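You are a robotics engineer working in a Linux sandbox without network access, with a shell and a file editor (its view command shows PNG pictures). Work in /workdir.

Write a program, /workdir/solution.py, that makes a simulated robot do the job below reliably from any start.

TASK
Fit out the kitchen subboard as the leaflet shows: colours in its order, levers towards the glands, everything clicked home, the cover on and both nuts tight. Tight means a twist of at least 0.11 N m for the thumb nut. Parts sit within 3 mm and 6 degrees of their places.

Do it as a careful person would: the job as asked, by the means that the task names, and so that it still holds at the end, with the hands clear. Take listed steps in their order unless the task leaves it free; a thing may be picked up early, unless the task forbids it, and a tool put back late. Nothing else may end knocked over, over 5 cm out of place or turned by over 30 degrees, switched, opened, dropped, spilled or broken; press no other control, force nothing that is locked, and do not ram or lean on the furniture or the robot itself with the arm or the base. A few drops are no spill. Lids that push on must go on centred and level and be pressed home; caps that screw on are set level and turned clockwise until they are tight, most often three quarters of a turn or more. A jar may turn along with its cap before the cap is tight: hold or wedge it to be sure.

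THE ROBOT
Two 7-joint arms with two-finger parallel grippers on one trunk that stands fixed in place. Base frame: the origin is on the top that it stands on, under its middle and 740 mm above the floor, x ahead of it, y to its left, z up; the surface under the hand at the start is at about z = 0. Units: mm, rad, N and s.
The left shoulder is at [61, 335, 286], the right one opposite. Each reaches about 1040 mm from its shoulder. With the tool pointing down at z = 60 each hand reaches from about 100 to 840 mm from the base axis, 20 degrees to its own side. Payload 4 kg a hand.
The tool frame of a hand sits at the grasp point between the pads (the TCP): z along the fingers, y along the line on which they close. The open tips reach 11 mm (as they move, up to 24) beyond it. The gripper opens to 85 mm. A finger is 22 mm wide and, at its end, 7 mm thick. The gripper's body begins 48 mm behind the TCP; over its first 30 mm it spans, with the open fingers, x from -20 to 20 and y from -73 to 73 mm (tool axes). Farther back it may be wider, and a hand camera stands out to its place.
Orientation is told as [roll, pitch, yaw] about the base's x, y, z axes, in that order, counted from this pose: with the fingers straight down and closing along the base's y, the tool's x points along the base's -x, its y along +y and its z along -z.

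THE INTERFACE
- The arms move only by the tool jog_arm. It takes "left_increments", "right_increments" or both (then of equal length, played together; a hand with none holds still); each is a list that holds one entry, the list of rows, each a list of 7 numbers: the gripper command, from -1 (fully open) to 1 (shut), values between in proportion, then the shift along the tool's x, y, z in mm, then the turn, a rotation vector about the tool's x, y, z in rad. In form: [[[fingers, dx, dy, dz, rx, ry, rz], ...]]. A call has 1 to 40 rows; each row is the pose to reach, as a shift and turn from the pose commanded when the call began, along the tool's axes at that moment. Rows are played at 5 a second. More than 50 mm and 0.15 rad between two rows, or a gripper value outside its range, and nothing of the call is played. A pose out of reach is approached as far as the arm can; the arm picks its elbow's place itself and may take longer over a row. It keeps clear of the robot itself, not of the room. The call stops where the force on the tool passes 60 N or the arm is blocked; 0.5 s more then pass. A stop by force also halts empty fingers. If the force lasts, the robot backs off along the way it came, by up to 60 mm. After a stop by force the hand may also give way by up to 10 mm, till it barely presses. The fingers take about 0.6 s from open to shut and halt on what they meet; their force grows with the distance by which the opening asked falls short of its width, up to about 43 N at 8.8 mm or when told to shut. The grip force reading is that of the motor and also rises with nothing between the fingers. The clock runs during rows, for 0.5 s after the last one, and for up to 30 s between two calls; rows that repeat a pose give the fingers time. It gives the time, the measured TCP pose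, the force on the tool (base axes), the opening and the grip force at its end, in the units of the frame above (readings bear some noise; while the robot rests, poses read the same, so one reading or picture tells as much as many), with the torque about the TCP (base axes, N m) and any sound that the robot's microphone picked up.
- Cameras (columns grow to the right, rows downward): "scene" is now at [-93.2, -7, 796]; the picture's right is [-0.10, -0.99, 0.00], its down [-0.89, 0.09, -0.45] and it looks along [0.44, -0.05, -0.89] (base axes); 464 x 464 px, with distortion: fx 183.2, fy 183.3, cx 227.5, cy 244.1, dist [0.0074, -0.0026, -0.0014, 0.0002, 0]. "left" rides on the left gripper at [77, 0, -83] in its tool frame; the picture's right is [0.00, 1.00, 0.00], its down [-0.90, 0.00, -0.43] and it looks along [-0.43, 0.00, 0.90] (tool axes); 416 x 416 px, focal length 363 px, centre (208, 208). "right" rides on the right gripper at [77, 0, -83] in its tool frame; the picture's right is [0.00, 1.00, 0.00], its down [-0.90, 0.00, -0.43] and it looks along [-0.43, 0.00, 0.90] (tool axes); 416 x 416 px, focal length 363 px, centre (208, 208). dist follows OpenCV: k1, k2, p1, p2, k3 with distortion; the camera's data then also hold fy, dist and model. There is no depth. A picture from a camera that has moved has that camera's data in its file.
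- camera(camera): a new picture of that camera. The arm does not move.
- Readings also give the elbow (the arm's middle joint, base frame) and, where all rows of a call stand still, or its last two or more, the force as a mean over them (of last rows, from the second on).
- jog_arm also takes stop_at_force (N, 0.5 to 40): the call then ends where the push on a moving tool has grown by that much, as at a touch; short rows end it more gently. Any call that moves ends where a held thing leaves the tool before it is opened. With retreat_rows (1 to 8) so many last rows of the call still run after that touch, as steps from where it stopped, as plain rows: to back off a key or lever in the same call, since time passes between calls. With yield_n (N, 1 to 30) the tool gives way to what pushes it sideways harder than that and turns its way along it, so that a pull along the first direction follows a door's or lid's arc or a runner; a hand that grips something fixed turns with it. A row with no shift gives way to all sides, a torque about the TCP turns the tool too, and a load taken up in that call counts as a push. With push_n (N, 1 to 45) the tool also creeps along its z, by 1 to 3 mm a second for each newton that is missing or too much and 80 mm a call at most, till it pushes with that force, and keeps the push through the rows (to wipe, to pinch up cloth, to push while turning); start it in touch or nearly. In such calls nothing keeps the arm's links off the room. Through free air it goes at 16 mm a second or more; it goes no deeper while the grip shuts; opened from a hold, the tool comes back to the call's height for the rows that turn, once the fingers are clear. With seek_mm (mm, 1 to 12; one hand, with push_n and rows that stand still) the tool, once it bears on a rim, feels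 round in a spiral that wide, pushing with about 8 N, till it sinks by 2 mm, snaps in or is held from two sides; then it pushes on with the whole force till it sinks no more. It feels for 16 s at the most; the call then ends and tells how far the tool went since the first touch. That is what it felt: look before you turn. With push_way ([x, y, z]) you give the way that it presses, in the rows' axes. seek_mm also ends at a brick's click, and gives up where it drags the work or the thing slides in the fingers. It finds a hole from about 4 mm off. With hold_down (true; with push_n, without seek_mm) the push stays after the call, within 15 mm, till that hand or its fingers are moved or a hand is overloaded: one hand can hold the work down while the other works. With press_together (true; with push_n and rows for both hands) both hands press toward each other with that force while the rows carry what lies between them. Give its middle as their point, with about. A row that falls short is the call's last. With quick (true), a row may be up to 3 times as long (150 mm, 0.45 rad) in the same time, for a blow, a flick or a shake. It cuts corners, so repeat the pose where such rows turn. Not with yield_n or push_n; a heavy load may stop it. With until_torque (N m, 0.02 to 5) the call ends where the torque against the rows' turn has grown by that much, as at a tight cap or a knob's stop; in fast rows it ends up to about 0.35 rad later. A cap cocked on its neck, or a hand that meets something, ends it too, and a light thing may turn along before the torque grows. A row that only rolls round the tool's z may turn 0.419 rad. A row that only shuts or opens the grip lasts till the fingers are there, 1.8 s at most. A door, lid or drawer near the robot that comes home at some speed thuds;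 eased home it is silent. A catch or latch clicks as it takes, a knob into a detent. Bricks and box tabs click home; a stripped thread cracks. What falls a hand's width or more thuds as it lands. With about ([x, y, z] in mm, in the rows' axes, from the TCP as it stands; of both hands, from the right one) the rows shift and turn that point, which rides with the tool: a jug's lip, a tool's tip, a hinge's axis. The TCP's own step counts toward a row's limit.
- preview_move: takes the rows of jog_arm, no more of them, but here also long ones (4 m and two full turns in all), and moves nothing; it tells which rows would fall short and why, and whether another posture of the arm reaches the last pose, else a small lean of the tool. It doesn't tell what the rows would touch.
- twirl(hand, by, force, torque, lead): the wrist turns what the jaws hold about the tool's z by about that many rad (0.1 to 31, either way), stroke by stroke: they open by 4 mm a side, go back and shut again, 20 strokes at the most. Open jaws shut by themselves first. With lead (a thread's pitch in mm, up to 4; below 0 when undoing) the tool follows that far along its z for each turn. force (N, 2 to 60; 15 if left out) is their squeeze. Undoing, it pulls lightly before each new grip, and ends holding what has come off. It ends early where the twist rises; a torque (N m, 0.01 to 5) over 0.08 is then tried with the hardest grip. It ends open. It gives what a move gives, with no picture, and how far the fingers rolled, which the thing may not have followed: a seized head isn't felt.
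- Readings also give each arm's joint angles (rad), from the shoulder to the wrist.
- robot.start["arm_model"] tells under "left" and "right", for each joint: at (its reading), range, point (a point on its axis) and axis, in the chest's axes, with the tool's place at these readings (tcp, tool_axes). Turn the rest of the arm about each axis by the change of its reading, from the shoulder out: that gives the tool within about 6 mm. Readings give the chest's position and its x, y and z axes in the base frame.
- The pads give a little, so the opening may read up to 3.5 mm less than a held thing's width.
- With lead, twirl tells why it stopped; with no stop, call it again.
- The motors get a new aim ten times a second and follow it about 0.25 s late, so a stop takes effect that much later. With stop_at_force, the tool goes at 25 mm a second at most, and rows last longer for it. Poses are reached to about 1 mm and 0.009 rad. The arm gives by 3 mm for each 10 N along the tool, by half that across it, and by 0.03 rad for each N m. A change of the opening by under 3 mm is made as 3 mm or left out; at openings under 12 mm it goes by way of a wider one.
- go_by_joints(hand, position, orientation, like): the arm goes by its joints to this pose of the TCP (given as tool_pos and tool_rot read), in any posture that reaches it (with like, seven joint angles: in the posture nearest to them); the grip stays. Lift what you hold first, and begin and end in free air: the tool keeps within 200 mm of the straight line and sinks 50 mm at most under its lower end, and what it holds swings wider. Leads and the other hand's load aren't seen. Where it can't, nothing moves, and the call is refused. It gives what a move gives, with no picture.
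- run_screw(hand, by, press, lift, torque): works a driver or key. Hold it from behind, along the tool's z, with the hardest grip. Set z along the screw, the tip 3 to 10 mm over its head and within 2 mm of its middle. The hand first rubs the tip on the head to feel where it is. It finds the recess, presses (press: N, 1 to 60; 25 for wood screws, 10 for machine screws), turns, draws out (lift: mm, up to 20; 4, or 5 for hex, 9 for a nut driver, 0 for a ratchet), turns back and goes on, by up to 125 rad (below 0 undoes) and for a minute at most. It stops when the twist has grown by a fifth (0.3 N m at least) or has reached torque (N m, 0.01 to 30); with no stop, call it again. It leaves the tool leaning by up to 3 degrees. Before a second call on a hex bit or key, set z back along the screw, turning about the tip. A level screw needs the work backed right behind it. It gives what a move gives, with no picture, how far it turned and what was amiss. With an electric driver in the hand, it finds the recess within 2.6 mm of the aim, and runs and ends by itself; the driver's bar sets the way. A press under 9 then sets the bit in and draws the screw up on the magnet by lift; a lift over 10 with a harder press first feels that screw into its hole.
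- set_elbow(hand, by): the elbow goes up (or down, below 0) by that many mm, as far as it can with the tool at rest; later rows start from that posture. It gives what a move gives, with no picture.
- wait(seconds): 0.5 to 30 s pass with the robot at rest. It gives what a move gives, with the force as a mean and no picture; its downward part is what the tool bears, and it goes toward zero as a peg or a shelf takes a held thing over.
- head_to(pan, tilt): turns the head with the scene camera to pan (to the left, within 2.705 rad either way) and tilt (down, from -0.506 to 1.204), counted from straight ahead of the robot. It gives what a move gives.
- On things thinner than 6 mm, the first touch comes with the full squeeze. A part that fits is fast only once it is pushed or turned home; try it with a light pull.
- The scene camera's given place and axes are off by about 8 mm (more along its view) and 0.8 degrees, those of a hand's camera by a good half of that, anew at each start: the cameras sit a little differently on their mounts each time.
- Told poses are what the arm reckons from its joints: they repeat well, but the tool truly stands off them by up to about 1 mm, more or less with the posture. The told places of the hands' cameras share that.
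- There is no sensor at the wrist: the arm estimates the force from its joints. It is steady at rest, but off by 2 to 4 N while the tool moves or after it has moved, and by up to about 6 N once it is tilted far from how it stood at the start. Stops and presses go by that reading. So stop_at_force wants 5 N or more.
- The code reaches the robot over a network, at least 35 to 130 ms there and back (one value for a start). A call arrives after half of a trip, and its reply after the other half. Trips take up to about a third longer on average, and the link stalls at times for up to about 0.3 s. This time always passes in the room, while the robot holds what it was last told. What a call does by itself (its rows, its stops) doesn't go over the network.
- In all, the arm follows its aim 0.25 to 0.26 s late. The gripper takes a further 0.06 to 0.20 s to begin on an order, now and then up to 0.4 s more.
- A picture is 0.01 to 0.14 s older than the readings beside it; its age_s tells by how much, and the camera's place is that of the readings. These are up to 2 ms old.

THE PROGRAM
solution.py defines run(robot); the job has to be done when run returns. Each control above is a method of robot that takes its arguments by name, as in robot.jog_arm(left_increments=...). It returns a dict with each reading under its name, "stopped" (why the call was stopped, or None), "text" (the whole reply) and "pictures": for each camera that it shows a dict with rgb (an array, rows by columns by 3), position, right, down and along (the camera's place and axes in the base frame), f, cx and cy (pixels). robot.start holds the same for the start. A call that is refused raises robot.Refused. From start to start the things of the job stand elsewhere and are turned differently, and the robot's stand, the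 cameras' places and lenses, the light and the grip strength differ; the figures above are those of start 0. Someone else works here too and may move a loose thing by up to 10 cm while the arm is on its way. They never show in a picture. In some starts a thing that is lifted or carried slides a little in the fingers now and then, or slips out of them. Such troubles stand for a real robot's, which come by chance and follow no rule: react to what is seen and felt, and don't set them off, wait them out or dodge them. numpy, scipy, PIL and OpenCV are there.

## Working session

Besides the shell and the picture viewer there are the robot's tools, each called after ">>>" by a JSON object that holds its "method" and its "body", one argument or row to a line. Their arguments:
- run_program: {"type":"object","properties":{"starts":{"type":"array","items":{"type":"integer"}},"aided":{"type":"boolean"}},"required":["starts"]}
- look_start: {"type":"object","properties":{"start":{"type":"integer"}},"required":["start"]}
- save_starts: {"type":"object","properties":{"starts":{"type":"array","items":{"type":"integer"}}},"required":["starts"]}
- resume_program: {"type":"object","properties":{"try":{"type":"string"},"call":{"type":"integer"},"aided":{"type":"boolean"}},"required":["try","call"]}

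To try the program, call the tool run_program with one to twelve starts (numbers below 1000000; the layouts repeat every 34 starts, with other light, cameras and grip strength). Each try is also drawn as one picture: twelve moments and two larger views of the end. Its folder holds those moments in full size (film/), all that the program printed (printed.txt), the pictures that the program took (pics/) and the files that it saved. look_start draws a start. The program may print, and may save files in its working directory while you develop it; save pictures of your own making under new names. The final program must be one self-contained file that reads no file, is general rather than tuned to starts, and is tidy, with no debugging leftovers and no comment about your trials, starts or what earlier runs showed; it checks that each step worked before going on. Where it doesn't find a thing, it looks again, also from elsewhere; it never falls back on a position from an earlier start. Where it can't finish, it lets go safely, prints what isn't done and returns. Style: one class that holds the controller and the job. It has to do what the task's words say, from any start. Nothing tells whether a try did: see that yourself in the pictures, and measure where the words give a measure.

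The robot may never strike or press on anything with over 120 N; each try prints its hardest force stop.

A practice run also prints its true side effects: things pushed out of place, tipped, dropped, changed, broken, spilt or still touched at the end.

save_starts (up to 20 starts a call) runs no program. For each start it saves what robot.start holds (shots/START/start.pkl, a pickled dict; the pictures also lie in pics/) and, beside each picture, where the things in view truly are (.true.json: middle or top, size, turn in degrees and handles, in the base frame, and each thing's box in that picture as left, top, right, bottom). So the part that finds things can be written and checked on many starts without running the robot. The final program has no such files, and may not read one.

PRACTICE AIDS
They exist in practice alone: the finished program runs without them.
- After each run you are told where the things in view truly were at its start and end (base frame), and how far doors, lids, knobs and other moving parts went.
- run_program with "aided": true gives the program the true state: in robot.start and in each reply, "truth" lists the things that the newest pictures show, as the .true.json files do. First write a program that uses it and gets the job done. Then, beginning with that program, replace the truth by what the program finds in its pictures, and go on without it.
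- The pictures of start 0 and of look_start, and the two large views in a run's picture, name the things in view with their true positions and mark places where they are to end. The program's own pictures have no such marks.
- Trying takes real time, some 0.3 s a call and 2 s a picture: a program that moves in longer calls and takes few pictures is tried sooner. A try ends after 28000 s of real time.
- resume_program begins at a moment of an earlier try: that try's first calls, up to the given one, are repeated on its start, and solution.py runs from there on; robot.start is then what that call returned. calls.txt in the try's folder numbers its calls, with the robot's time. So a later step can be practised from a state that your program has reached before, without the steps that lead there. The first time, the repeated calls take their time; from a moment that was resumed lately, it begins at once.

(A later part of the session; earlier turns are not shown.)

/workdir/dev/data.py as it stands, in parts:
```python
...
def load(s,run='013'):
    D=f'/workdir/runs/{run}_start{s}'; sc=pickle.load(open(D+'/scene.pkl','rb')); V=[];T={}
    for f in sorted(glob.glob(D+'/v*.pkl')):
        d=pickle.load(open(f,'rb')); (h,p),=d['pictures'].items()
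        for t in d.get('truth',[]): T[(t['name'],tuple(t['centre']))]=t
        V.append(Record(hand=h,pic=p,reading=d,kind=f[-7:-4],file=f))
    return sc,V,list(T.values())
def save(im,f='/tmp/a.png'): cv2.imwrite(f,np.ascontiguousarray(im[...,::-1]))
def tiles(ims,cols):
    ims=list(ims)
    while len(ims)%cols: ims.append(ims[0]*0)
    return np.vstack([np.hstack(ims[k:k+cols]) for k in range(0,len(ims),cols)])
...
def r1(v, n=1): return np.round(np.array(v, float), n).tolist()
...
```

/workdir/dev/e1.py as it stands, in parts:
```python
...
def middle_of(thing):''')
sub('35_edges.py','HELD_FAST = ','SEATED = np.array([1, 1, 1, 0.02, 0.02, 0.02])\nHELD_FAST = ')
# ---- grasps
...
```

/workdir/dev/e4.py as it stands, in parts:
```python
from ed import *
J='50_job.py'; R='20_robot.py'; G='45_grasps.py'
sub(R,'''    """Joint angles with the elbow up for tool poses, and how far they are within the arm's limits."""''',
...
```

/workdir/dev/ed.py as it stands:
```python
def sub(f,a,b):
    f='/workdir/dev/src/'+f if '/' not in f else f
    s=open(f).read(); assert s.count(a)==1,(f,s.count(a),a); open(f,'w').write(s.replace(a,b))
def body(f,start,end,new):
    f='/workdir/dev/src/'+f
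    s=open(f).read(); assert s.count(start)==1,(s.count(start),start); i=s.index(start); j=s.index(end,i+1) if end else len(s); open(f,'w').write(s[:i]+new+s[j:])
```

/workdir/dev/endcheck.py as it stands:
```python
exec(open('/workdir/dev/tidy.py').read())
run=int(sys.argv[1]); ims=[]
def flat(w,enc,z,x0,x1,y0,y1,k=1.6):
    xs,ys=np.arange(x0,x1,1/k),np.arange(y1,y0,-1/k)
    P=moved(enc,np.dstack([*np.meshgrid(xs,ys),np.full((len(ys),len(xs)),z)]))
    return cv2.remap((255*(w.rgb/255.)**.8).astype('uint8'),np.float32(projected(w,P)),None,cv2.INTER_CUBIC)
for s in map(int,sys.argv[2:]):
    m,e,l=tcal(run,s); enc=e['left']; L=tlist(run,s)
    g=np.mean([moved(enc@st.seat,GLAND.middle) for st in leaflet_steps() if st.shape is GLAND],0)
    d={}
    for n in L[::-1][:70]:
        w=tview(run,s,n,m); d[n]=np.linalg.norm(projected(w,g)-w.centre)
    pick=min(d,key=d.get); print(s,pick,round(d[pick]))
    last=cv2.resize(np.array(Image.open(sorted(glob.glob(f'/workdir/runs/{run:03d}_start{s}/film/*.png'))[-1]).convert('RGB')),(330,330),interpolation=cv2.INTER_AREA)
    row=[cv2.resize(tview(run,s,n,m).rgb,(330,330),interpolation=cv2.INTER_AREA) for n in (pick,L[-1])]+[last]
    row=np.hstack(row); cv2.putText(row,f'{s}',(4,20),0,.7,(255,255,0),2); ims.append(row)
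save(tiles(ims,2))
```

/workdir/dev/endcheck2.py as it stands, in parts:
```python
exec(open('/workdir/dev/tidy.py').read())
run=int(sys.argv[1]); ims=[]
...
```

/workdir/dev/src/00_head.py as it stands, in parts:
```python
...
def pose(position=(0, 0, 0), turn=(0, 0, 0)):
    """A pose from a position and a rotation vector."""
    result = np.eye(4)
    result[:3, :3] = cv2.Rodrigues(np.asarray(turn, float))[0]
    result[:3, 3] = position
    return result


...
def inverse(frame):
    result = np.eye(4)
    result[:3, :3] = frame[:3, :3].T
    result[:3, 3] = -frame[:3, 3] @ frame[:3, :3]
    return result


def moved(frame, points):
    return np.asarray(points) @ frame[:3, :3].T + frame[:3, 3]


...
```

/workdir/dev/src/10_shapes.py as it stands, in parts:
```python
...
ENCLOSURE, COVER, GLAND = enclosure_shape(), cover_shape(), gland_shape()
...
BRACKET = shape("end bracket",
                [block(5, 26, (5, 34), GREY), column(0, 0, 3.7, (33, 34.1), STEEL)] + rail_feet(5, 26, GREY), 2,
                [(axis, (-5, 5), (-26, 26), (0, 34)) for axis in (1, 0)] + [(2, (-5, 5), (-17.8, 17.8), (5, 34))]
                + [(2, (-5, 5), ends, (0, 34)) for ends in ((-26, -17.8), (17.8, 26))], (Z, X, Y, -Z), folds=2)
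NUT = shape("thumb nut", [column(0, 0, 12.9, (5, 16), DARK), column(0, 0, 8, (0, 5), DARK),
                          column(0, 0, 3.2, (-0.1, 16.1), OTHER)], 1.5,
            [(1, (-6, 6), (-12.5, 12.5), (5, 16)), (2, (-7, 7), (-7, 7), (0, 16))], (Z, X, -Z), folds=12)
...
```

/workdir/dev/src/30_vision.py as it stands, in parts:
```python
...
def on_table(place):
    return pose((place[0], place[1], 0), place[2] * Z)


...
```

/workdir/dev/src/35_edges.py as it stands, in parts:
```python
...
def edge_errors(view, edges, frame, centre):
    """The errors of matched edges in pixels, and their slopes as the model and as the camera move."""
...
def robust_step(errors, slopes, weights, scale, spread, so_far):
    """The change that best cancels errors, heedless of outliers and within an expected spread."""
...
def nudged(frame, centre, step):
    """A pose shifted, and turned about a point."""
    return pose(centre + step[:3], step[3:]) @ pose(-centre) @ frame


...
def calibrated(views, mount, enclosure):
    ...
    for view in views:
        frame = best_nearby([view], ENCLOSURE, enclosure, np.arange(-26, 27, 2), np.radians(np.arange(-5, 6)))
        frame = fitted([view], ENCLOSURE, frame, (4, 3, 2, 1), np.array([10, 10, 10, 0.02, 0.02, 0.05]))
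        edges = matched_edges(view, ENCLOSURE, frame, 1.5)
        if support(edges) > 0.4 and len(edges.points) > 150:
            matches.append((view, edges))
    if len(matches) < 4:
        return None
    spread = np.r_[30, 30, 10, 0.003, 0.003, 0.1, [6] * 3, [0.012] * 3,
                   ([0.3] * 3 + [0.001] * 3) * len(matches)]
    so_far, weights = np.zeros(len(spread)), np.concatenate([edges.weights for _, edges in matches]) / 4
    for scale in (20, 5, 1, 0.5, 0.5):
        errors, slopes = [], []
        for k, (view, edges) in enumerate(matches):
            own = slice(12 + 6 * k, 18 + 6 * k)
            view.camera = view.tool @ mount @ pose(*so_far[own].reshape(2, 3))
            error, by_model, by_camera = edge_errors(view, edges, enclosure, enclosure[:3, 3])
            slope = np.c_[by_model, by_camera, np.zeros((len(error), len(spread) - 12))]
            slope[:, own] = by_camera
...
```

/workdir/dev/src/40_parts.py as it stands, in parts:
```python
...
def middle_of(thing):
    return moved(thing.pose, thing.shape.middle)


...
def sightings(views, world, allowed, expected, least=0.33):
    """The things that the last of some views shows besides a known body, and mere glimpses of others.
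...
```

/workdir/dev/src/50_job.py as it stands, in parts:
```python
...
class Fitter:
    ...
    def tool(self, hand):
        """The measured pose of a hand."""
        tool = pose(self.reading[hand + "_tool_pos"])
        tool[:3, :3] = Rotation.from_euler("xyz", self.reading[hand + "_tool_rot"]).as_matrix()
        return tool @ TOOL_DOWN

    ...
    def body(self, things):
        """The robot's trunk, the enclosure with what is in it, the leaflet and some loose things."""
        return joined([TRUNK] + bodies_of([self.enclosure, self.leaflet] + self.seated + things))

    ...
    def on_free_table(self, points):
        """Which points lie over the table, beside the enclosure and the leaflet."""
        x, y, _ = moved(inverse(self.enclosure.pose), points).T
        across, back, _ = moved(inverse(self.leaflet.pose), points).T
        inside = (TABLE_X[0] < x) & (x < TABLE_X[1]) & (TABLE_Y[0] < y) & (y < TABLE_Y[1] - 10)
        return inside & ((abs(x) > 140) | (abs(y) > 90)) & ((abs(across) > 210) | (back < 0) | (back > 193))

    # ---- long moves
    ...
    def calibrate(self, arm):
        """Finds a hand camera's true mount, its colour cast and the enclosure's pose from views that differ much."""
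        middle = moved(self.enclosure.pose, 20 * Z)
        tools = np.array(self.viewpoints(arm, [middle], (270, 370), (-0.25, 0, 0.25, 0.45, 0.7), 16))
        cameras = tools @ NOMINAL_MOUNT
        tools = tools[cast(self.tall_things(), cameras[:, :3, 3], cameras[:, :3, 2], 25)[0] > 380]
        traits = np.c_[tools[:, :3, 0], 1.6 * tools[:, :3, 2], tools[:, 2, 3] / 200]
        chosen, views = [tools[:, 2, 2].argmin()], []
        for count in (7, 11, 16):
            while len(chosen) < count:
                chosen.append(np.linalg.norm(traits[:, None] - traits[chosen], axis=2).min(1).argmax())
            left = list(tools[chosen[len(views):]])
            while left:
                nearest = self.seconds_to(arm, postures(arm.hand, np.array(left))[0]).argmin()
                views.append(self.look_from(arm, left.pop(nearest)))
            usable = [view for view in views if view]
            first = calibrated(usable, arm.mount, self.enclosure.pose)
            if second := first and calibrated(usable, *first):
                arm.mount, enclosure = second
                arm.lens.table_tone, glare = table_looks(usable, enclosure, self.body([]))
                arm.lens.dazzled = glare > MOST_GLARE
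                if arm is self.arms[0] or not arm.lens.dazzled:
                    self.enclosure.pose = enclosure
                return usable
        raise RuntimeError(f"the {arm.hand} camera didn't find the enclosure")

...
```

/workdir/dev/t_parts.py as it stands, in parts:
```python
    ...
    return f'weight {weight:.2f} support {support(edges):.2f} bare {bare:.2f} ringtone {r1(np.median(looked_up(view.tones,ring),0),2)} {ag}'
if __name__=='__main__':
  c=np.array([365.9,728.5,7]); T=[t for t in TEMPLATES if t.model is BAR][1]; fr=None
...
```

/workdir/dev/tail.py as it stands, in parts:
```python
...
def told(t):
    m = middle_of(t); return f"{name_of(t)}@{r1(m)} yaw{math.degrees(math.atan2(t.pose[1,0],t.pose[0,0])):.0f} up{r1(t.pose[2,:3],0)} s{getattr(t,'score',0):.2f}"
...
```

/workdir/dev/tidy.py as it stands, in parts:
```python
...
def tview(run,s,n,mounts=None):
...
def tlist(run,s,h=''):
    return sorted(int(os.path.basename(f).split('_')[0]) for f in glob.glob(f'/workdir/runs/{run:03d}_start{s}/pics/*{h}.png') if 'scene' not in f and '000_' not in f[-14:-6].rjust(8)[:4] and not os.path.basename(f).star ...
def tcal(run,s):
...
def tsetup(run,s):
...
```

```bash
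cd /workdir/dev; export OMP_NUM_THREADS=1; cat > t_cal2.py <<'E'
from data import *
D={}
for k in (0,1): D.update(pickle.load(open(f'/tmp/cal{k}.pk','rb')))
def solve(rec,enc,zs=10,own=(.3,.001),bias=None,tilt=.003):
    hands=sorted({r['hand'] for r in rec}); M={h:next(inverse(r['tool'])@r['camera'] for r in rec if r['hand']==h) for h in hands}
    ms=[(Record(**r),Record(**r['edges'])) for r in rec if r['support']>.4 and len(r['edges']['points'])>150]
    enc=on_table((*enc[:2,3],math.atan2(enc[1,0],enc[0,0])))
    H=len(hands); spread=np.r_[30,30,zs,tilt,tilt,.1,([6]*3+[.012]*3+[bias or 1e-4]*3)*H,([own[0]]*3+[own[1]]*3)*len(ms)]
    so=np.zeros(len(spread)); W=np.concatenate([e.weights for _,e in ms])/4
    for scale in (20,5,1,.5,.5):
        E,S=[],[]
        for k,(v,e) in enumerate(ms):
            o=slice(6+9*H+6*k,12+9*H+6*k); j=6+9*hands.index(v.hand)
            v.camera=pose(so[j+6:j+9])@v.tool@M[v.hand]@pose(*so[o].reshape(2,3))
            er,bm,bc=edge_errors(v,e,enc,enc[:3,3]); s=np.zeros((len(er),len(spread))); s[:,:6]=bm; s[:,j:j+6]=bc; s[:,j+6:j+9]=-bm[:,:3]; s[:,o]=bc; E.append(er); S.append(s)
        st=robust_step(np.concatenate(E),np.vstack(S),W,scale,spread,so); enc=nudged(enc,enc[:3,3],st[:6]); so=so+st
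        for i,h in enumerate(hands): M[h]=M[h]@pose(st[6+9*i:9+9*i],st[9+9*i:12+9*i])
    return enc,M,so[6+9*H:].reshape(-1,6),[v for v,_ in ms]
if __name__=='__main__':
    R={}
    for key,(enc0,later,rec) in sorted(D.items()):
        t=np.array([min((327,277,372.6),key=lambda x:abs(x-later[0,3])),round(later[1,3]/50)*50,0])
        if t[0]>370: continue
        row={}
        for h in ('left','right'):
            sub=[r for r in rec if r['hand']==h]
            row[h]=solve(sub,later)[0][:3,3]-t; row[h+' z.3']=solve(sub,later,.3)[0][:3,3]-t
        row['joint']=solve(rec,later)[0][:3,3]-t; row['joint z.3']=solve(rec,later,.3)[0][:3,3]-t
        for k,v in row.items(): R.setdefault(k,[]).append(v)
        if max(abs(row['left']).max(),abs(row['right']).max())>1.1: print(key,{k:r1(v) for k,v in row.items()})
    for k,v in R.items(): v=np.array(v); print(k,'mean',r1(v.mean(0),2),'rms',r1(np.sqrt((v**2).mean(0)),2),'max',r1(abs(v).max(0),2))
    enc0,later,rec=D[33,230]
    e,M,own,vs=solve([r for r in rec if r['hand']=='right'],later)
    for o,v in zip(own,vs): print(r1(v.tool[:3,3],0),r1(v.tool[:3,2],2),r1(v.joints),r1(o[:3],2),r1(np.degrees(o[3:]),2),round(v.support,2))
E
python3 t_cal2.py
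```

```text
(20, 39) {'left': [0.1, -0.5, -1.1], 'left z.3': [0.1, -0.4, -0.3], 'right': [-0.3, 0.0, -0.3], 'right z.3': [-0.2, 0.0, -0.1], 'joint': [-0.1, -0.2, -0.6], 'joint z.3': [-0.1, -0.2, -0.3]}
(23, 113) {'left': [-0.1, 0.1, 0.1], 'left z.3': [-0.1, 0.1, 0.0], 'right': [-0.4, 1.2, -1.4], 'right z.3': [-0.4, 1.2, -0.5], 'joint': [-0.3, 0.7, -0.7], 'joint z.3': [-0.3, 0.7, -0.4]}
(23, 114) {'left': [-0.3, 0.1, 0.4], 'left z.3': [-0.3, 0.1, 0.1], 'right': [0.8, 1.2, -0.1], 'right z.3': [0.8, 1.2, -0.0], 'joint': [0.2, 0.6, 0.6], 'joint z.3': [0.2, 0.6, 0.2]}
(25, 36) {'left': [-0.8, -0.6, -0.1], 'left z.3': [-0.8, -0.6, -0.0], 'right': [-1.2, -0.2, 0.1], 'right z.3': [-1.2, -0.2, 0.0], 'joint': [-1.1, -0.4, 0.2], 'joint z.3': [-1.1, -0.4, 0.1]}
(26, 137) {'left': [-0.1, -0.2, 0.1], 'left z.3': [-0.1, -0.2, 0.0], 'right': [0.7, 0.1, -1.3], 'right z.3': [0.7, 0.1, -0.4], 'joint': [0.3, -0.0, -0.5], 'joint z.3': [0.3, -0.0, -0.2]}
(28, 150) {'left': [-0.2, -0.1, 0.1], 'left z.3': [-0.2, -0.1, 0.0], 'right': [0.4, 0.2, -1.4], 'right z.3': [0.4, 0.1, -0.3], 'joint': [0.1, 0.0, -0.4], 'joint z.3': [0.1, -0.0, -0.2]}
(28, 185) {'left': [-1.1, 0.0, 0.6], 'left z.3': [-1.1, 0.0, 0.2], 'right': [0.1, -0.3, 0.0], 'right z.3': [0.1, -0.3, 0.0], 'joint': [-0.5, -0.2, 0.2], 'joint z.3': [-0.5, -0.2, 0.1]}
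(33, 30) {'left': [-0.3, 0.1, -0.1], 'left z.3': [-0.3, 0.1, -0.0], 'right': [1.0, -0.1, -1.3], 'right z.3': [1.1, -0.1, -0.4], 'joint': [0.3, -0.0, -0.8], 'joint z.3': [0.4, -0.0, -0.4]}
(33, 230) {'left': [-0.1, -0.0, 0.0], 'left z.3': [-0.1, -0.0, 0.0], 'right': [1.5, 0.2, -2.3], 'right z.3': [1.6, 0.1, -0.7], 'joint': [0.6, 0.0, -1.0], 'joint z.3': [0.7, 0.1, -0.5]}
left mean [-0.1, 0.04, 0.02] rms [0.44, 0.32, 0.44] max [1.11, 0.95, 1.13]
left z.3 mean [-0.1, 0.05, 0.01] rms [0.44, 0.33, 0.13] max [1.12, 0.95, 0.32]
right mean [0.04, 0.07, -0.18] rms [0.44, 0.42, 0.65] max [1.48, 1.25, 2.28]
right z.3 mean [0.05, 0.06, -0.05] rms [0.45, 0.42, 0.18] max [1.55, 1.25, 0.65]
joint mean [-0.03, 0.05, -0.05] rms [0.33, 0.25, 0.36] max [1.07, 0.7, 0.96]
joint z.3 mean [-0.03, 0.06, -0.03] rms [0.34, 0.25, 0.17] max [1.07, 0.7, 0.45]
[382.0, -155.0, 165.0] [-0.18, 0.17, -0.97] [0.3, 0.4, 0.0, 1.9, -0.3, 1.0, -0.9] [0.19, 0.07, 0.02] [-0.03, 0.04, -0.03] 0.78
[381.0, 32.0, 242.0] [-0.09, -0.23, -0.97] [0.9, 0.6, -0.0, 1.2, 0.1, 1.6, 0.3] [0.31, 0.04, -0.21] [-0.01, 0.07, 0.01] 0.78
[327.0, -198.0, 265.0] [-0.0, 0.64, -0.77] [-0.2, 0.1, 0.1, 2.2, -0.7, 1.2, 2.2] [-0.45, -0.06, 0.22] [0.01, -0.11, -0.03] 0.81
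[418.0, -138.0, 266.0] [-0.59, 0.24, -0.77] [0.2, 0.7, -0.0, 1.3, -0.4, 1.8, 2.6] [0.05, 0.17, -0.05] [-0.04, 0.02, 0.03] 0.8
[287.0, -100.0, 181.0] [0.0, 0.0, -1.0] [0.7, 0.2, -0.1, 2.1, 0.0, 0.8, 2.3] [0.01, -0.07, 0.0] [0.02, -0.0, -0.02] 0.77
[229.0, -100.0, 266.0] [0.64, 0.0, -0.77] [1.5, -0.0, -0.2, 2.3, 0.8, 1.1, -2.1] [-0.03, -0.12, -0.05] [0.03, -0.01, 0.01] 0.8
[327.0, -66.0, 282.0] [-0.0, -0.43, -0.9] [1.0, 0.4, 0.0, 1.5, 0.2, 1.6, -2.6] [-0.07, -0.02, 0.07] [0.01, -0.01, 0.03] 0.8
```

```bash
cd /workdir/dev; export OMP_NUM_THREADS=1; python3 - <<'E'
from ed import *
sub('35_edges.py','''    spread = np.r_[30, 30, 10, 0.003, 0.003, 0.1, [6] * 3, [0.012] * 3,
                   ([0.3] * 3 + [0.001] * 3) * len(matches)]
''','''    enclosure = pose(-enclosure[2, 3] * Z) @ enclosure
    spread = np.r_[30, 30, 0.3, 0.003, 0.003, 0.1, [6] * 3, [0.012] * 3, ([0.3] * 3 + [0.001] * 3) * len(matches)]
''')
sub('50_job.py','''                if arm is self.arms[0] or not arm.lens.dazzled:
                    self.enclosure.pose = enclosure
''','''                if arm is not self.arms[0]:  # each arm has small errors of its own, so take the mean
                    enclosure = pose((self.enclosure.pose - enclosure)[:3, 3] / 2) @ enclosure
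                self.enclosure.pose = enclosure
''')
E
python3 - <<'E'
exec(open('/workdir/dev/tidy.py').read())
L=[n for n in tlist(32,230) if 447<=n<=800]; ims=[]
for n in L[:60]:
    w=tview(32,230,n); im=cv2.resize((255*(w.rgb/255.)**.7).astype('uint8'),(200,200),interpolation=cv2.INTER_AREA)
    cv2.putText(im,f'{n}{w.hand[0]} {int(w.tool[0,3])},{int(w.tool[1,3])},{int(w.tool[2,3])}',(2,14),0,.45,(255,255,0),1); ims.append(im)
save(tiles(ims,10))
E
```

```text
(no output)
```

View /tmp/a.png

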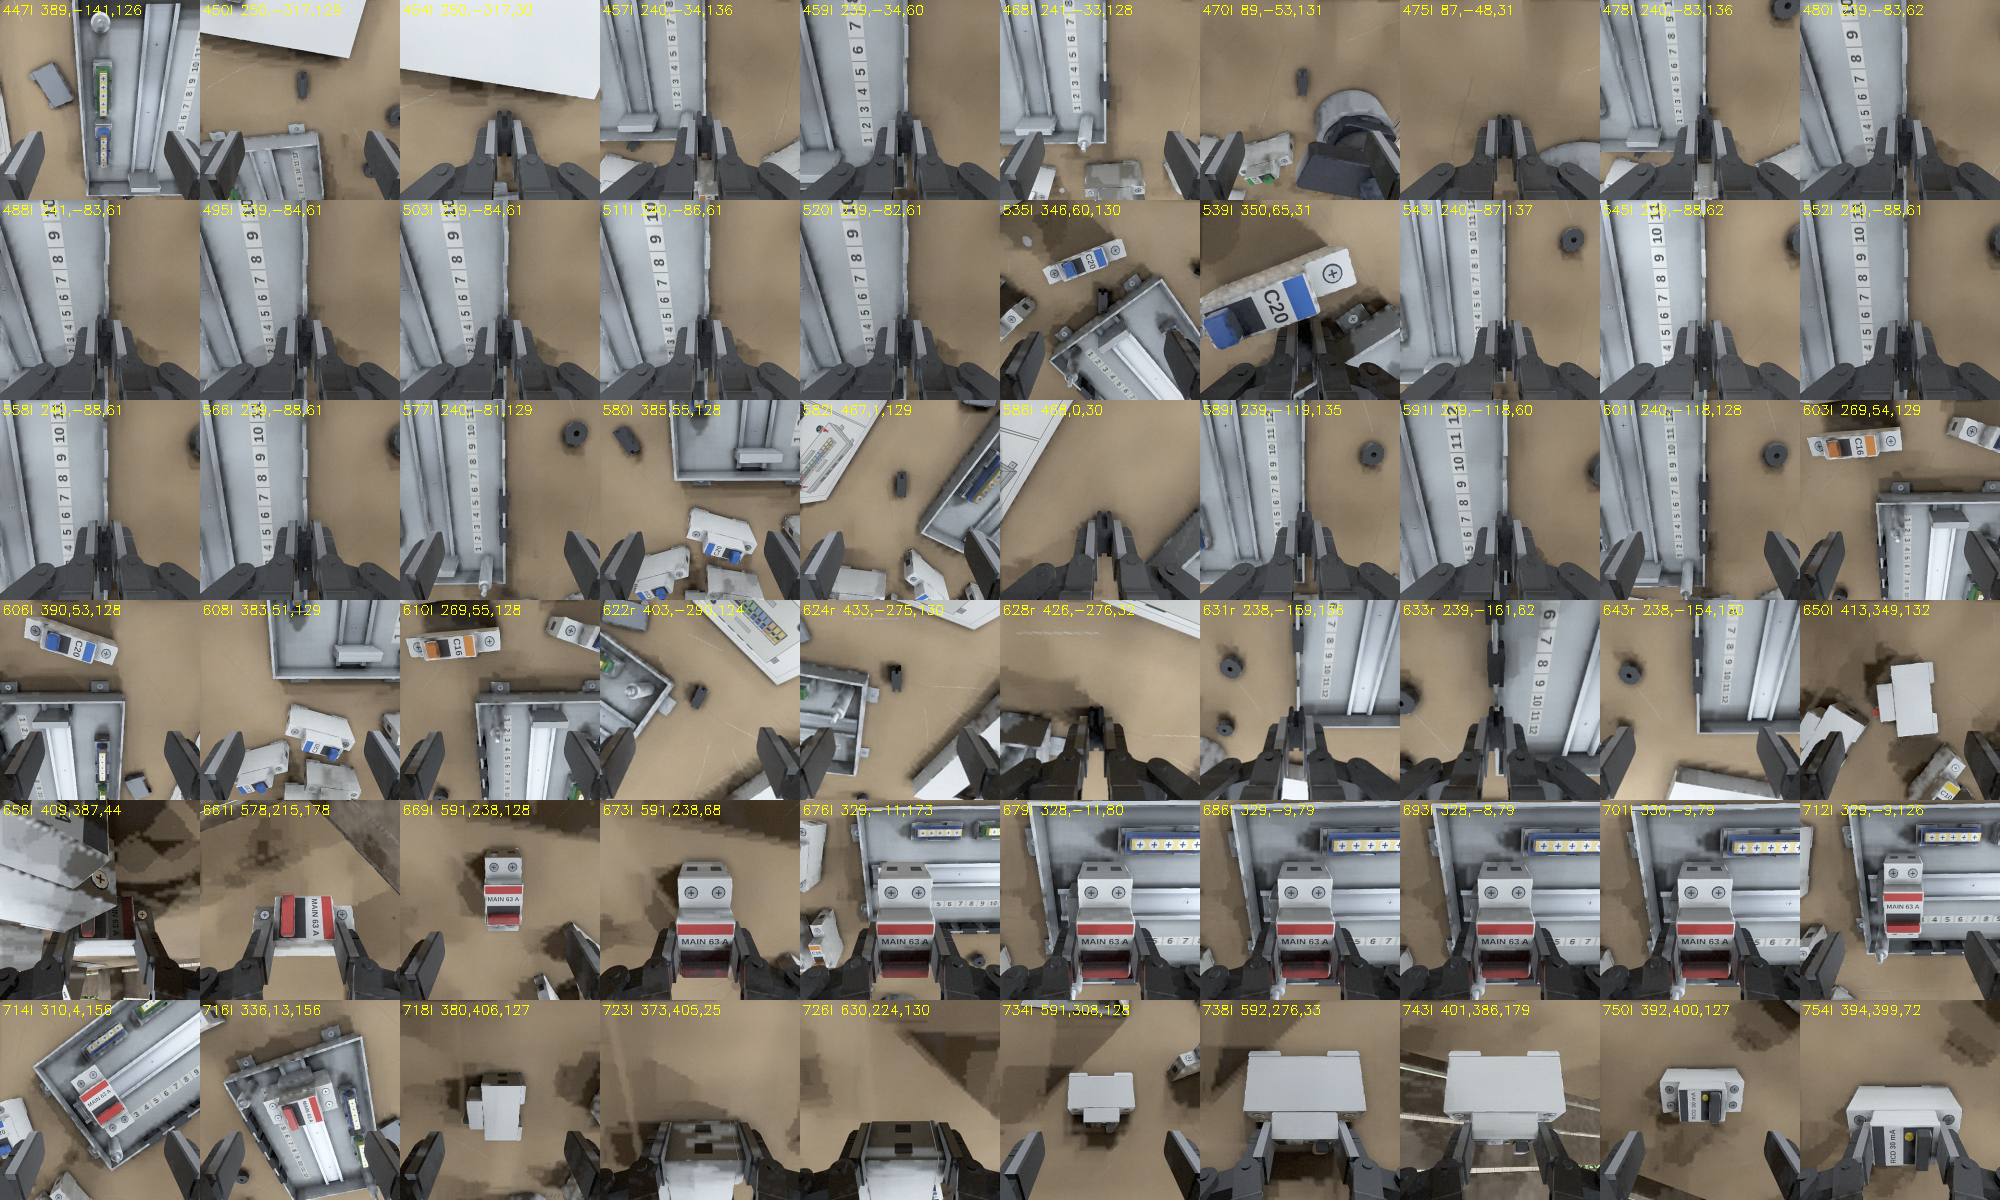

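```bash
cd /workdir/dev; export OMP_NUM_THREADS=1; python3 - <<'E'
exec(open('/workdir/dev/tidy.py').read())
f,get,lens=tsetup(32,230); m,e,l=tcal(32,230)
off=e['left'][:3,3]-(326.86,-100.03,.04)
for name,p in (('old',(328.49,-99.82,-2.28)),('new',(327.7,-99.95,-.33))):
    f.enclosure.pose=e['left'].copy(); f.enclosure.pose[:3,3]=p+off; out=[]
    for n in (535,580,603,606,608,610):
        w=get(n); found,_=sightings([w],f.body([]),f.on_free_table,[]); out+=[(n,told(t)) for t in found if t.shape in (GLAND,NUT)]
    print(name,*out,sep='\n  ')
L=[n for n in tlist(32,33) if n>=840]; ims=[]
for n in L:
    w=tview(32,33,n); im=cv2.resize((255*(w.rgb/255.)**.7).astype('uint8'),(250,250),interpolation=cv2.INTER_AREA)
    cv2.putText(im,f'{n}{w.hand[0]} {int(w.tool[0,3])},{int(w.tool[1,3])},{int(w.tool[2,3])}',(2,14),0,.45,(255,255,0),1); ims.append(im)
save(tiles(ims,7))
E
sed -n 805,843p ../runs/032_start33/calls.txt | tr '\n' ';'
```

```text
old
  (535, 'gland@[343.7, 56.9, 10.0] yaw52 up[0.0, 0.0, 1.0] s0.53')
  (580, 'gland@[468.3, 0.7, 10.0] yaw120 up[-0.0, -0.0, 1.0] s0.71')
  (580, 'gland@[390.2, 45.1, 10.0] yaw-0 up[-0.0, 0.0, 1.0] s0.40')
  (606, 'gland@[390.1, 50.6, 10.0] yaw179 up[0.0, -0.0, -1.0] s0.36')
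new
  (535, 'gland@[343.7, 56.9, 10.0] yaw52 up[0.0, 0.0, 1.0] s0.53')
  (580, 'gland@[468.3, 0.7, 10.0] yaw120 up[-0.0, -0.0, 1.0] s0.71')
  (606, 'gland@[390.1, 50.6, 10.0] yaw179 up[0.0, 0.0, -1.0] s0.35')
805 2037.0 s camera;806 2039.8 s go_by_joints;807 2040.0 s camera;808 2042.5 s jog_arm;809 2047.8 s jog_arm;810 2049.2 s jog_arm;811 2049.3 s camera;812 2051.4 s jog_arm;813 2055.2 s go_by_joints;814 2055.3 s camera;815 2058.2 s jog_arm;816 2058.3 s camera;817 2060.3 s jog_arm;818 2062.7 s jog_arm;819 2063.8 s jog_arm;820 2064.8 s jog_arm;821 2085.8 s twirl;822 2087.2 s jog_arm;823 2090.3 s jog_arm;824 2091.7 s jog_arm;825 2094.0 s go_by_joints;826 2094.2 s camera;827 2117.3 s go_by_joints;828 2117.4 s camera;829 2119.7 s jog_arm;830 2124.8 s jog_arm;831 2126.2 s jog_arm;832 2126.4 s camera;833 2128.5 s jog_arm;834 2142.4 s go_by_joints;835 2142.5 s camera;836 2147.9 s jog_arm;837 2149.3 s jog_arm;838 2150.5 s jog_arm;839 2152.1 s jog_arm;840 2156.0 s jog_arm;841 2157.5 s go_by_joints;842 2157.7 s camera;843 2165.1 s go_by_joints;
```

View /tmp/a.png

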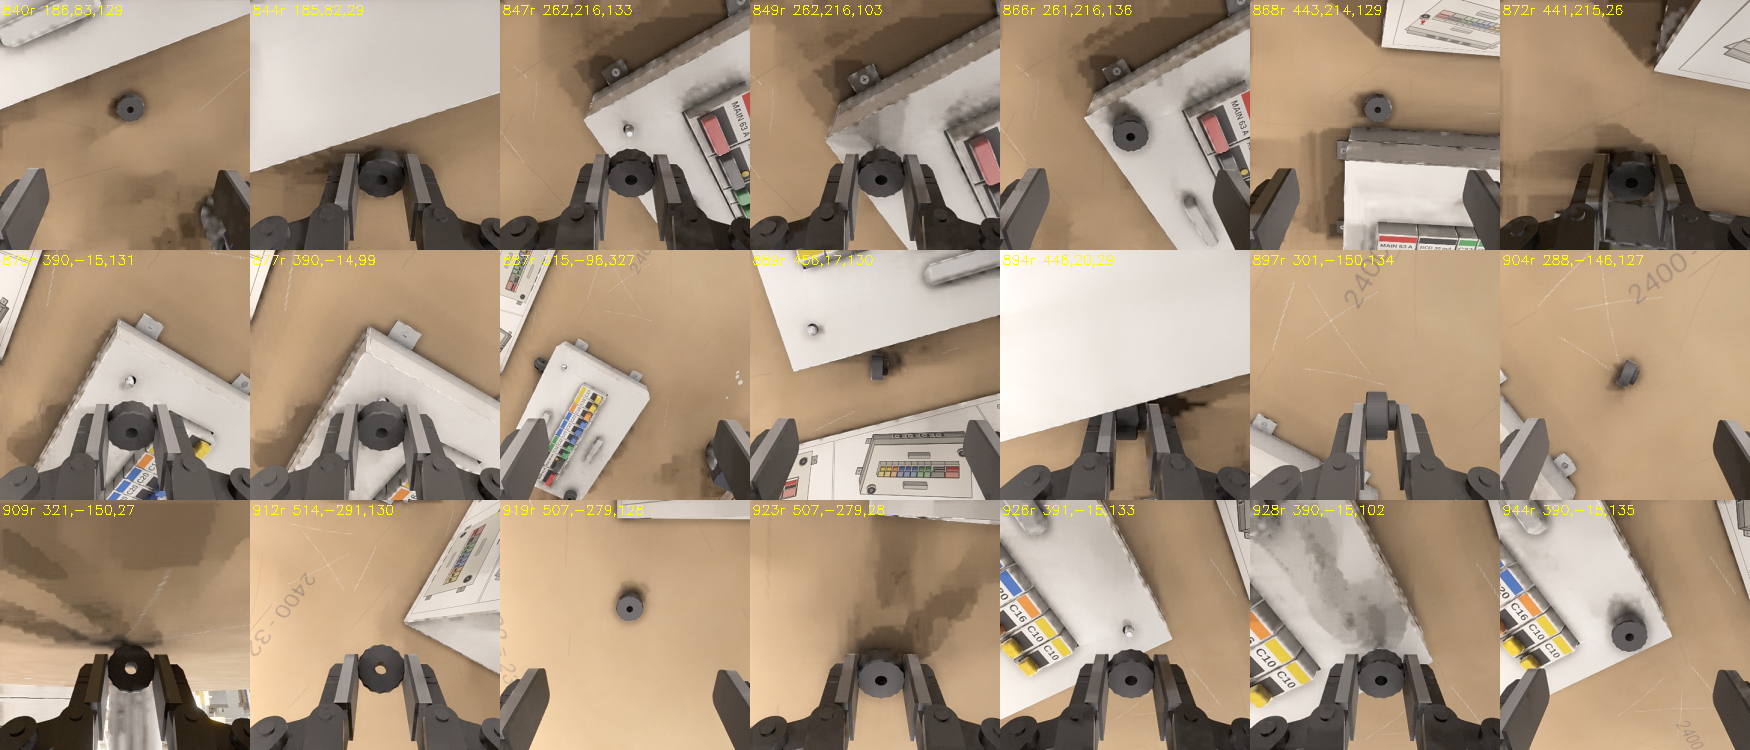

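```bash
cd /workdir/dev; export OMP_NUM_THREADS=1; sed -n 1,129p src/10_shapes.py | grep -n -i -B1 -A1 "lug\|ENCLOSURE =\|def enclosure\|140\|NUT" | cut -c1-150; grep -h "TROUBLE" ../runs/0[23]*/log.txt | grep nut | sort | uniq -c; cat ../runs/029*/printed.txt | grep nut
```

```text
44-
45:def enclosure_shape():
46:    solids = [block(140, 90, (0, 4), GREY), block(140, (87, 90), (0, 30), GREY),
47:              block(140, (-90, -87), (0, 10), GREY), block(131.5, 12.5, (0, 5), OTHER),
48-              block((-118, -108.5), 22, (8.5, 40), GREY), block(108, (-57, -45), (0, 4.2), WHITE)]
49:    cuts = [-140] + [x + side * 11.3 for x in NOTCHES for side in SIDES] + [140]
50-    solids += [block(span, (-90, -87), (0, 30), GREY) for span in zip(cuts[::2], cuts[1::2])]
51-    for side in SIDES:
52:        solids += [block((side * 137, side * 140), 90, (0, 30), GREY),
53-                   block(131.5, (side * 12.5, side * 17.5), (10.5, 11.5), OTHER)]
54:        solids += [block((side * 140, side * 157), (y - 12, y + 12), (0, 4), GREY) for y in (-60, 60)]
55-    for colour, x in HOLDERS.items():
--
69-    for side in SIDES:
70:        solids += [block(140, (side * 23.3, side * 90), (29.5, 32.5), WHITE),
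71:                   block((side * 109, side * 140), 90, (29.5, 32.5), WHITE),
72:                   block(140, (side * 87, side * 90), (0, 32.5), WHITE),
73:                   block((side * 137, side * 140), 90, (0, 32.5), WHITE),
74-                   block(29, (side * 47.2, side * 57.2), (32.5, 46), WHITE),
--
97-                + [(2, (-5, 5), ends, (0, 34)) for ends in ((-26, -17.8), (17.8, 26))], (Z, X, Y, -Z), folds=2)
98:NUT = shape("thumb nut", [column(0, 0, 12.9, (5, 16), DARK), column(0, 0, 8, (0, 5), DARK),
99-                          column(0, 0, 3.2, (-0.1, 16.1), OTHER)], 1.5,
--
103-                + [prism([(6, 3), (180, 3), (130, 220)], (x - 1, x + 1), WHITE, 0) for x in (-145, 145)], 10)
104:KINDS = (COVER, MODULE, BREAKER, BAR, BRACKET, NUT, GLAND)
105-WALLS = body_of([block((-800, -750), 1500, (-100, 1500), OTHER), block(1500, (480, 530), (-100, 1500), OTHER)])
--
126-    steps.append(step(COVER, None, (0, 0, 30), 19, 2.8, 20))
127:    return steps + [step(NUT, None, (x, y, 62.5), 12, 5.9, 15) for x, y in STUDS]
128-
      2 TROUBLE no thumb nut was found
      4 TROUBLE no way to take hold of the thumb nut was found
      3 TROUBLE the fingers missed the thumb nut
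     11 TROUBLE the thumb nut couldn't be taken as planned
      1 TROUBLE the thumb nut isn't in its place
      7 TROUBLE the thumb nut slipped out
      2 TROUBLE the thumb nut wasn't where it had been
Stopped: the gland couldn't be fitted. Not done: gland, gland, gland, red module, black module, green breaker, green breaker, blue breaker, blue breaker, blue breaker, orange breaker, yellow breaker, yellow breaker, end bracket, cover, thumb nut, thumb nut.
Trying again: the thumb nut couldn't be taken as planned.
Stopped: no green breaker was found. Not done: green breaker, blue breaker, blue breaker, blue breaker, orange breaker, yellow breaker, yellow breaker, end bracket, cover, thumb nut, thumb nut.
Trying again: the thumb nut couldn't be taken as planned.
```

```bash
cd /workdir/dev; export OMP_NUM_THREADS=1; python3 - <<'E'
from ed import *
sub('50_job.py','''        """Which points lie over the table, beside the enclosure and the leaflet."""''','''        """Which points lie over the table, beside the enclosure, its lugs and the leaflet."""''')
sub('50_job.py','''        return inside & ((abs(x) > 140) | (abs(y) > 90)) & ((abs(across) > 210) | (back < 0) | (back > 193))
''','''        beside = (abs(x) > np.where(abs(abs(y) - 60) < 14, 159, 140)) | (abs(y) > 90)
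        return inside & beside & ((abs(across) > 210) | (back < 0) | (back > 193))
''')
E
python3 - <<'E'
exec(open('/workdir/dev/tidy.py').read())
f,get,lens=tsetup(32,230); m,e,l=tcal(32,230)
off=e['left'][:3,3]-(326.86,-100.03,.04)
for name,p in (('old',(328.49,-99.82,-2.28)),('new',(327.7,-99.95,-.33))):
    f.enclosure.pose=e['left'].copy(); f.enclosure.pose[:3,3]=p+off; out=[]
    for n in tlist(32,230)[:14]+[535,580,603,606,608,610]:
        w=get(n); found,_=sightings([w],f.body([]),f.on_free_table,[]); out+=[(n,told(t)) for t in found if t.shape in (GLAND,NUT,BRACKET) and abs(moved(inverse(f.enclosure.pose),middle_of(t))[:2]/(185,110)).max()<1]
    print(name,*out,sep='\n  ')
E
cat src/*.py | awk 'length>120'; cd ..; python3 dev/unused.py
```

```text
old
  (12, 'gland@[421.9, -273.9, 10.0] yaw12 up[0.0, -0.0, 1.0] s0.75')
  (12, 'gland@[343.5, 56.4, 10.0] yaw52 up[-0.0, 0.0, 1.0] s0.45')
  (17, 'gland@[343.5, 56.8, 10.0] yaw52 up[-0.0, -0.0, 1.0] s0.62')
  (20, 'gland@[421.4, -273.5, 10.0] yaw11 up[-0.0, -0.0, 1.0] s0.70')
  (20, 'gland@[343.0, 56.7, 10.0] yaw52 up[-0.0, 0.0, 1.0] s0.63')
  (20, 'gland@[377.3, 45.1, 10.0] yaw-2 up[0.0, 0.0, 1.0] s0.34')
  (23, 'gland@[346.2, 53.1, 10.0] yaw-1 up[0.0, 0.0, 1.0] s0.36')
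  (33, 'gland@[345.6, 55.8, 10.0] yaw51 up[-0.0, 0.0, 1.0] s0.53')
  (36, 'gland@[421.9, -276.0, 10.0] yaw10 up[-0.0, -0.0, 1.0] s0.62')
  (38, 'gland@[345.5, 53.3, 10.0] yaw51 up[-0.0, 0.0, 1.0] s0.49')
  (38, 'gland@[420.5, -274.5, 5.5] yaw-171 up[0.0, 1.0, -0.0] s0.41')
  (41, 'gland@[344.1, 53.8, 10.0] yaw49 up[0.0, 0.0, 1.0] s0.39')
  (44, 'gland@[418.3, -274.3, 10.0] yaw11 up[-0.0, -0.0, 1.0] s0.54')
  (44, 'gland@[343.8, 53.3, 10.0] yaw53 up[0.0, 0.0, 1.0] s0.49')
  (46, 'gland@[421.6, -274.9, 5.5] yaw-167 up[-0.0, 1.0, -0.0] s0.49')
  (535, 'gland@[343.7, 56.9, 10.0] yaw52 up[0.0, 0.0, 1.0] s0.53')
new
  (12, 'gland@[421.9, -273.9, 10.0] yaw12 up[0.0, -0.0, 1.0] s0.75')
  (12, 'gland@[343.5, 56.4, 10.0] yaw52 up[-0.0, 0.0, 1.0] s0.45')
  (17, 'gland@[343.5, 56.8, 10.0] yaw52 up[-0.0, -0.0, 1.0] s0.62')
  (20, 'gland@[421.4, -273.5, 10.0] yaw11 up[-0.0, -0.0, 1.0] s0.70')
  (20, 'gland@[343.1, 56.7, 10.0] yaw52 up[-0.0, 0.0, 1.0] s0.65')
  (33, 'gland@[345.6, 55.8, 10.0] yaw51 up[-0.0, 0.0, 1.0] s0.52')
  (36, 'gland@[421.9, -276.0, 10.0] yaw10 up[-0.0, -0.0, 1.0] s0.62')
  (38, 'gland@[420.5, -274.5, 5.5] yaw-171 up[0.0, 1.0, -0.0] s0.41')
  (38, 'gland@[344.6, 58.3, 5.5] yaw13 up[-0.0, 1.0, 0.0] s0.37')
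  (44, 'gland@[418.3, -274.3, 10.0] yaw11 up[-0.0, -0.0, 1.0] s0.54')
  (46, 'gland@[421.6, -274.9, 5.5] yaw-167 up[-0.0, 1.0, -0.0] s0.49')
  (535, 'gland@[343.7, 56.9, 10.0] yaw52 up[0.0, 0.0, 1.0] s0.53')
unused global run
unused method __init__
2383 lines
```

```bash
cd /workdir; cp -r dev/src dev/src_bak8; cat dev/src/*.py > solution.py; python3 -c "import ast;ast.parse(open('solution.py').read())"
```

```text
(no output)
```

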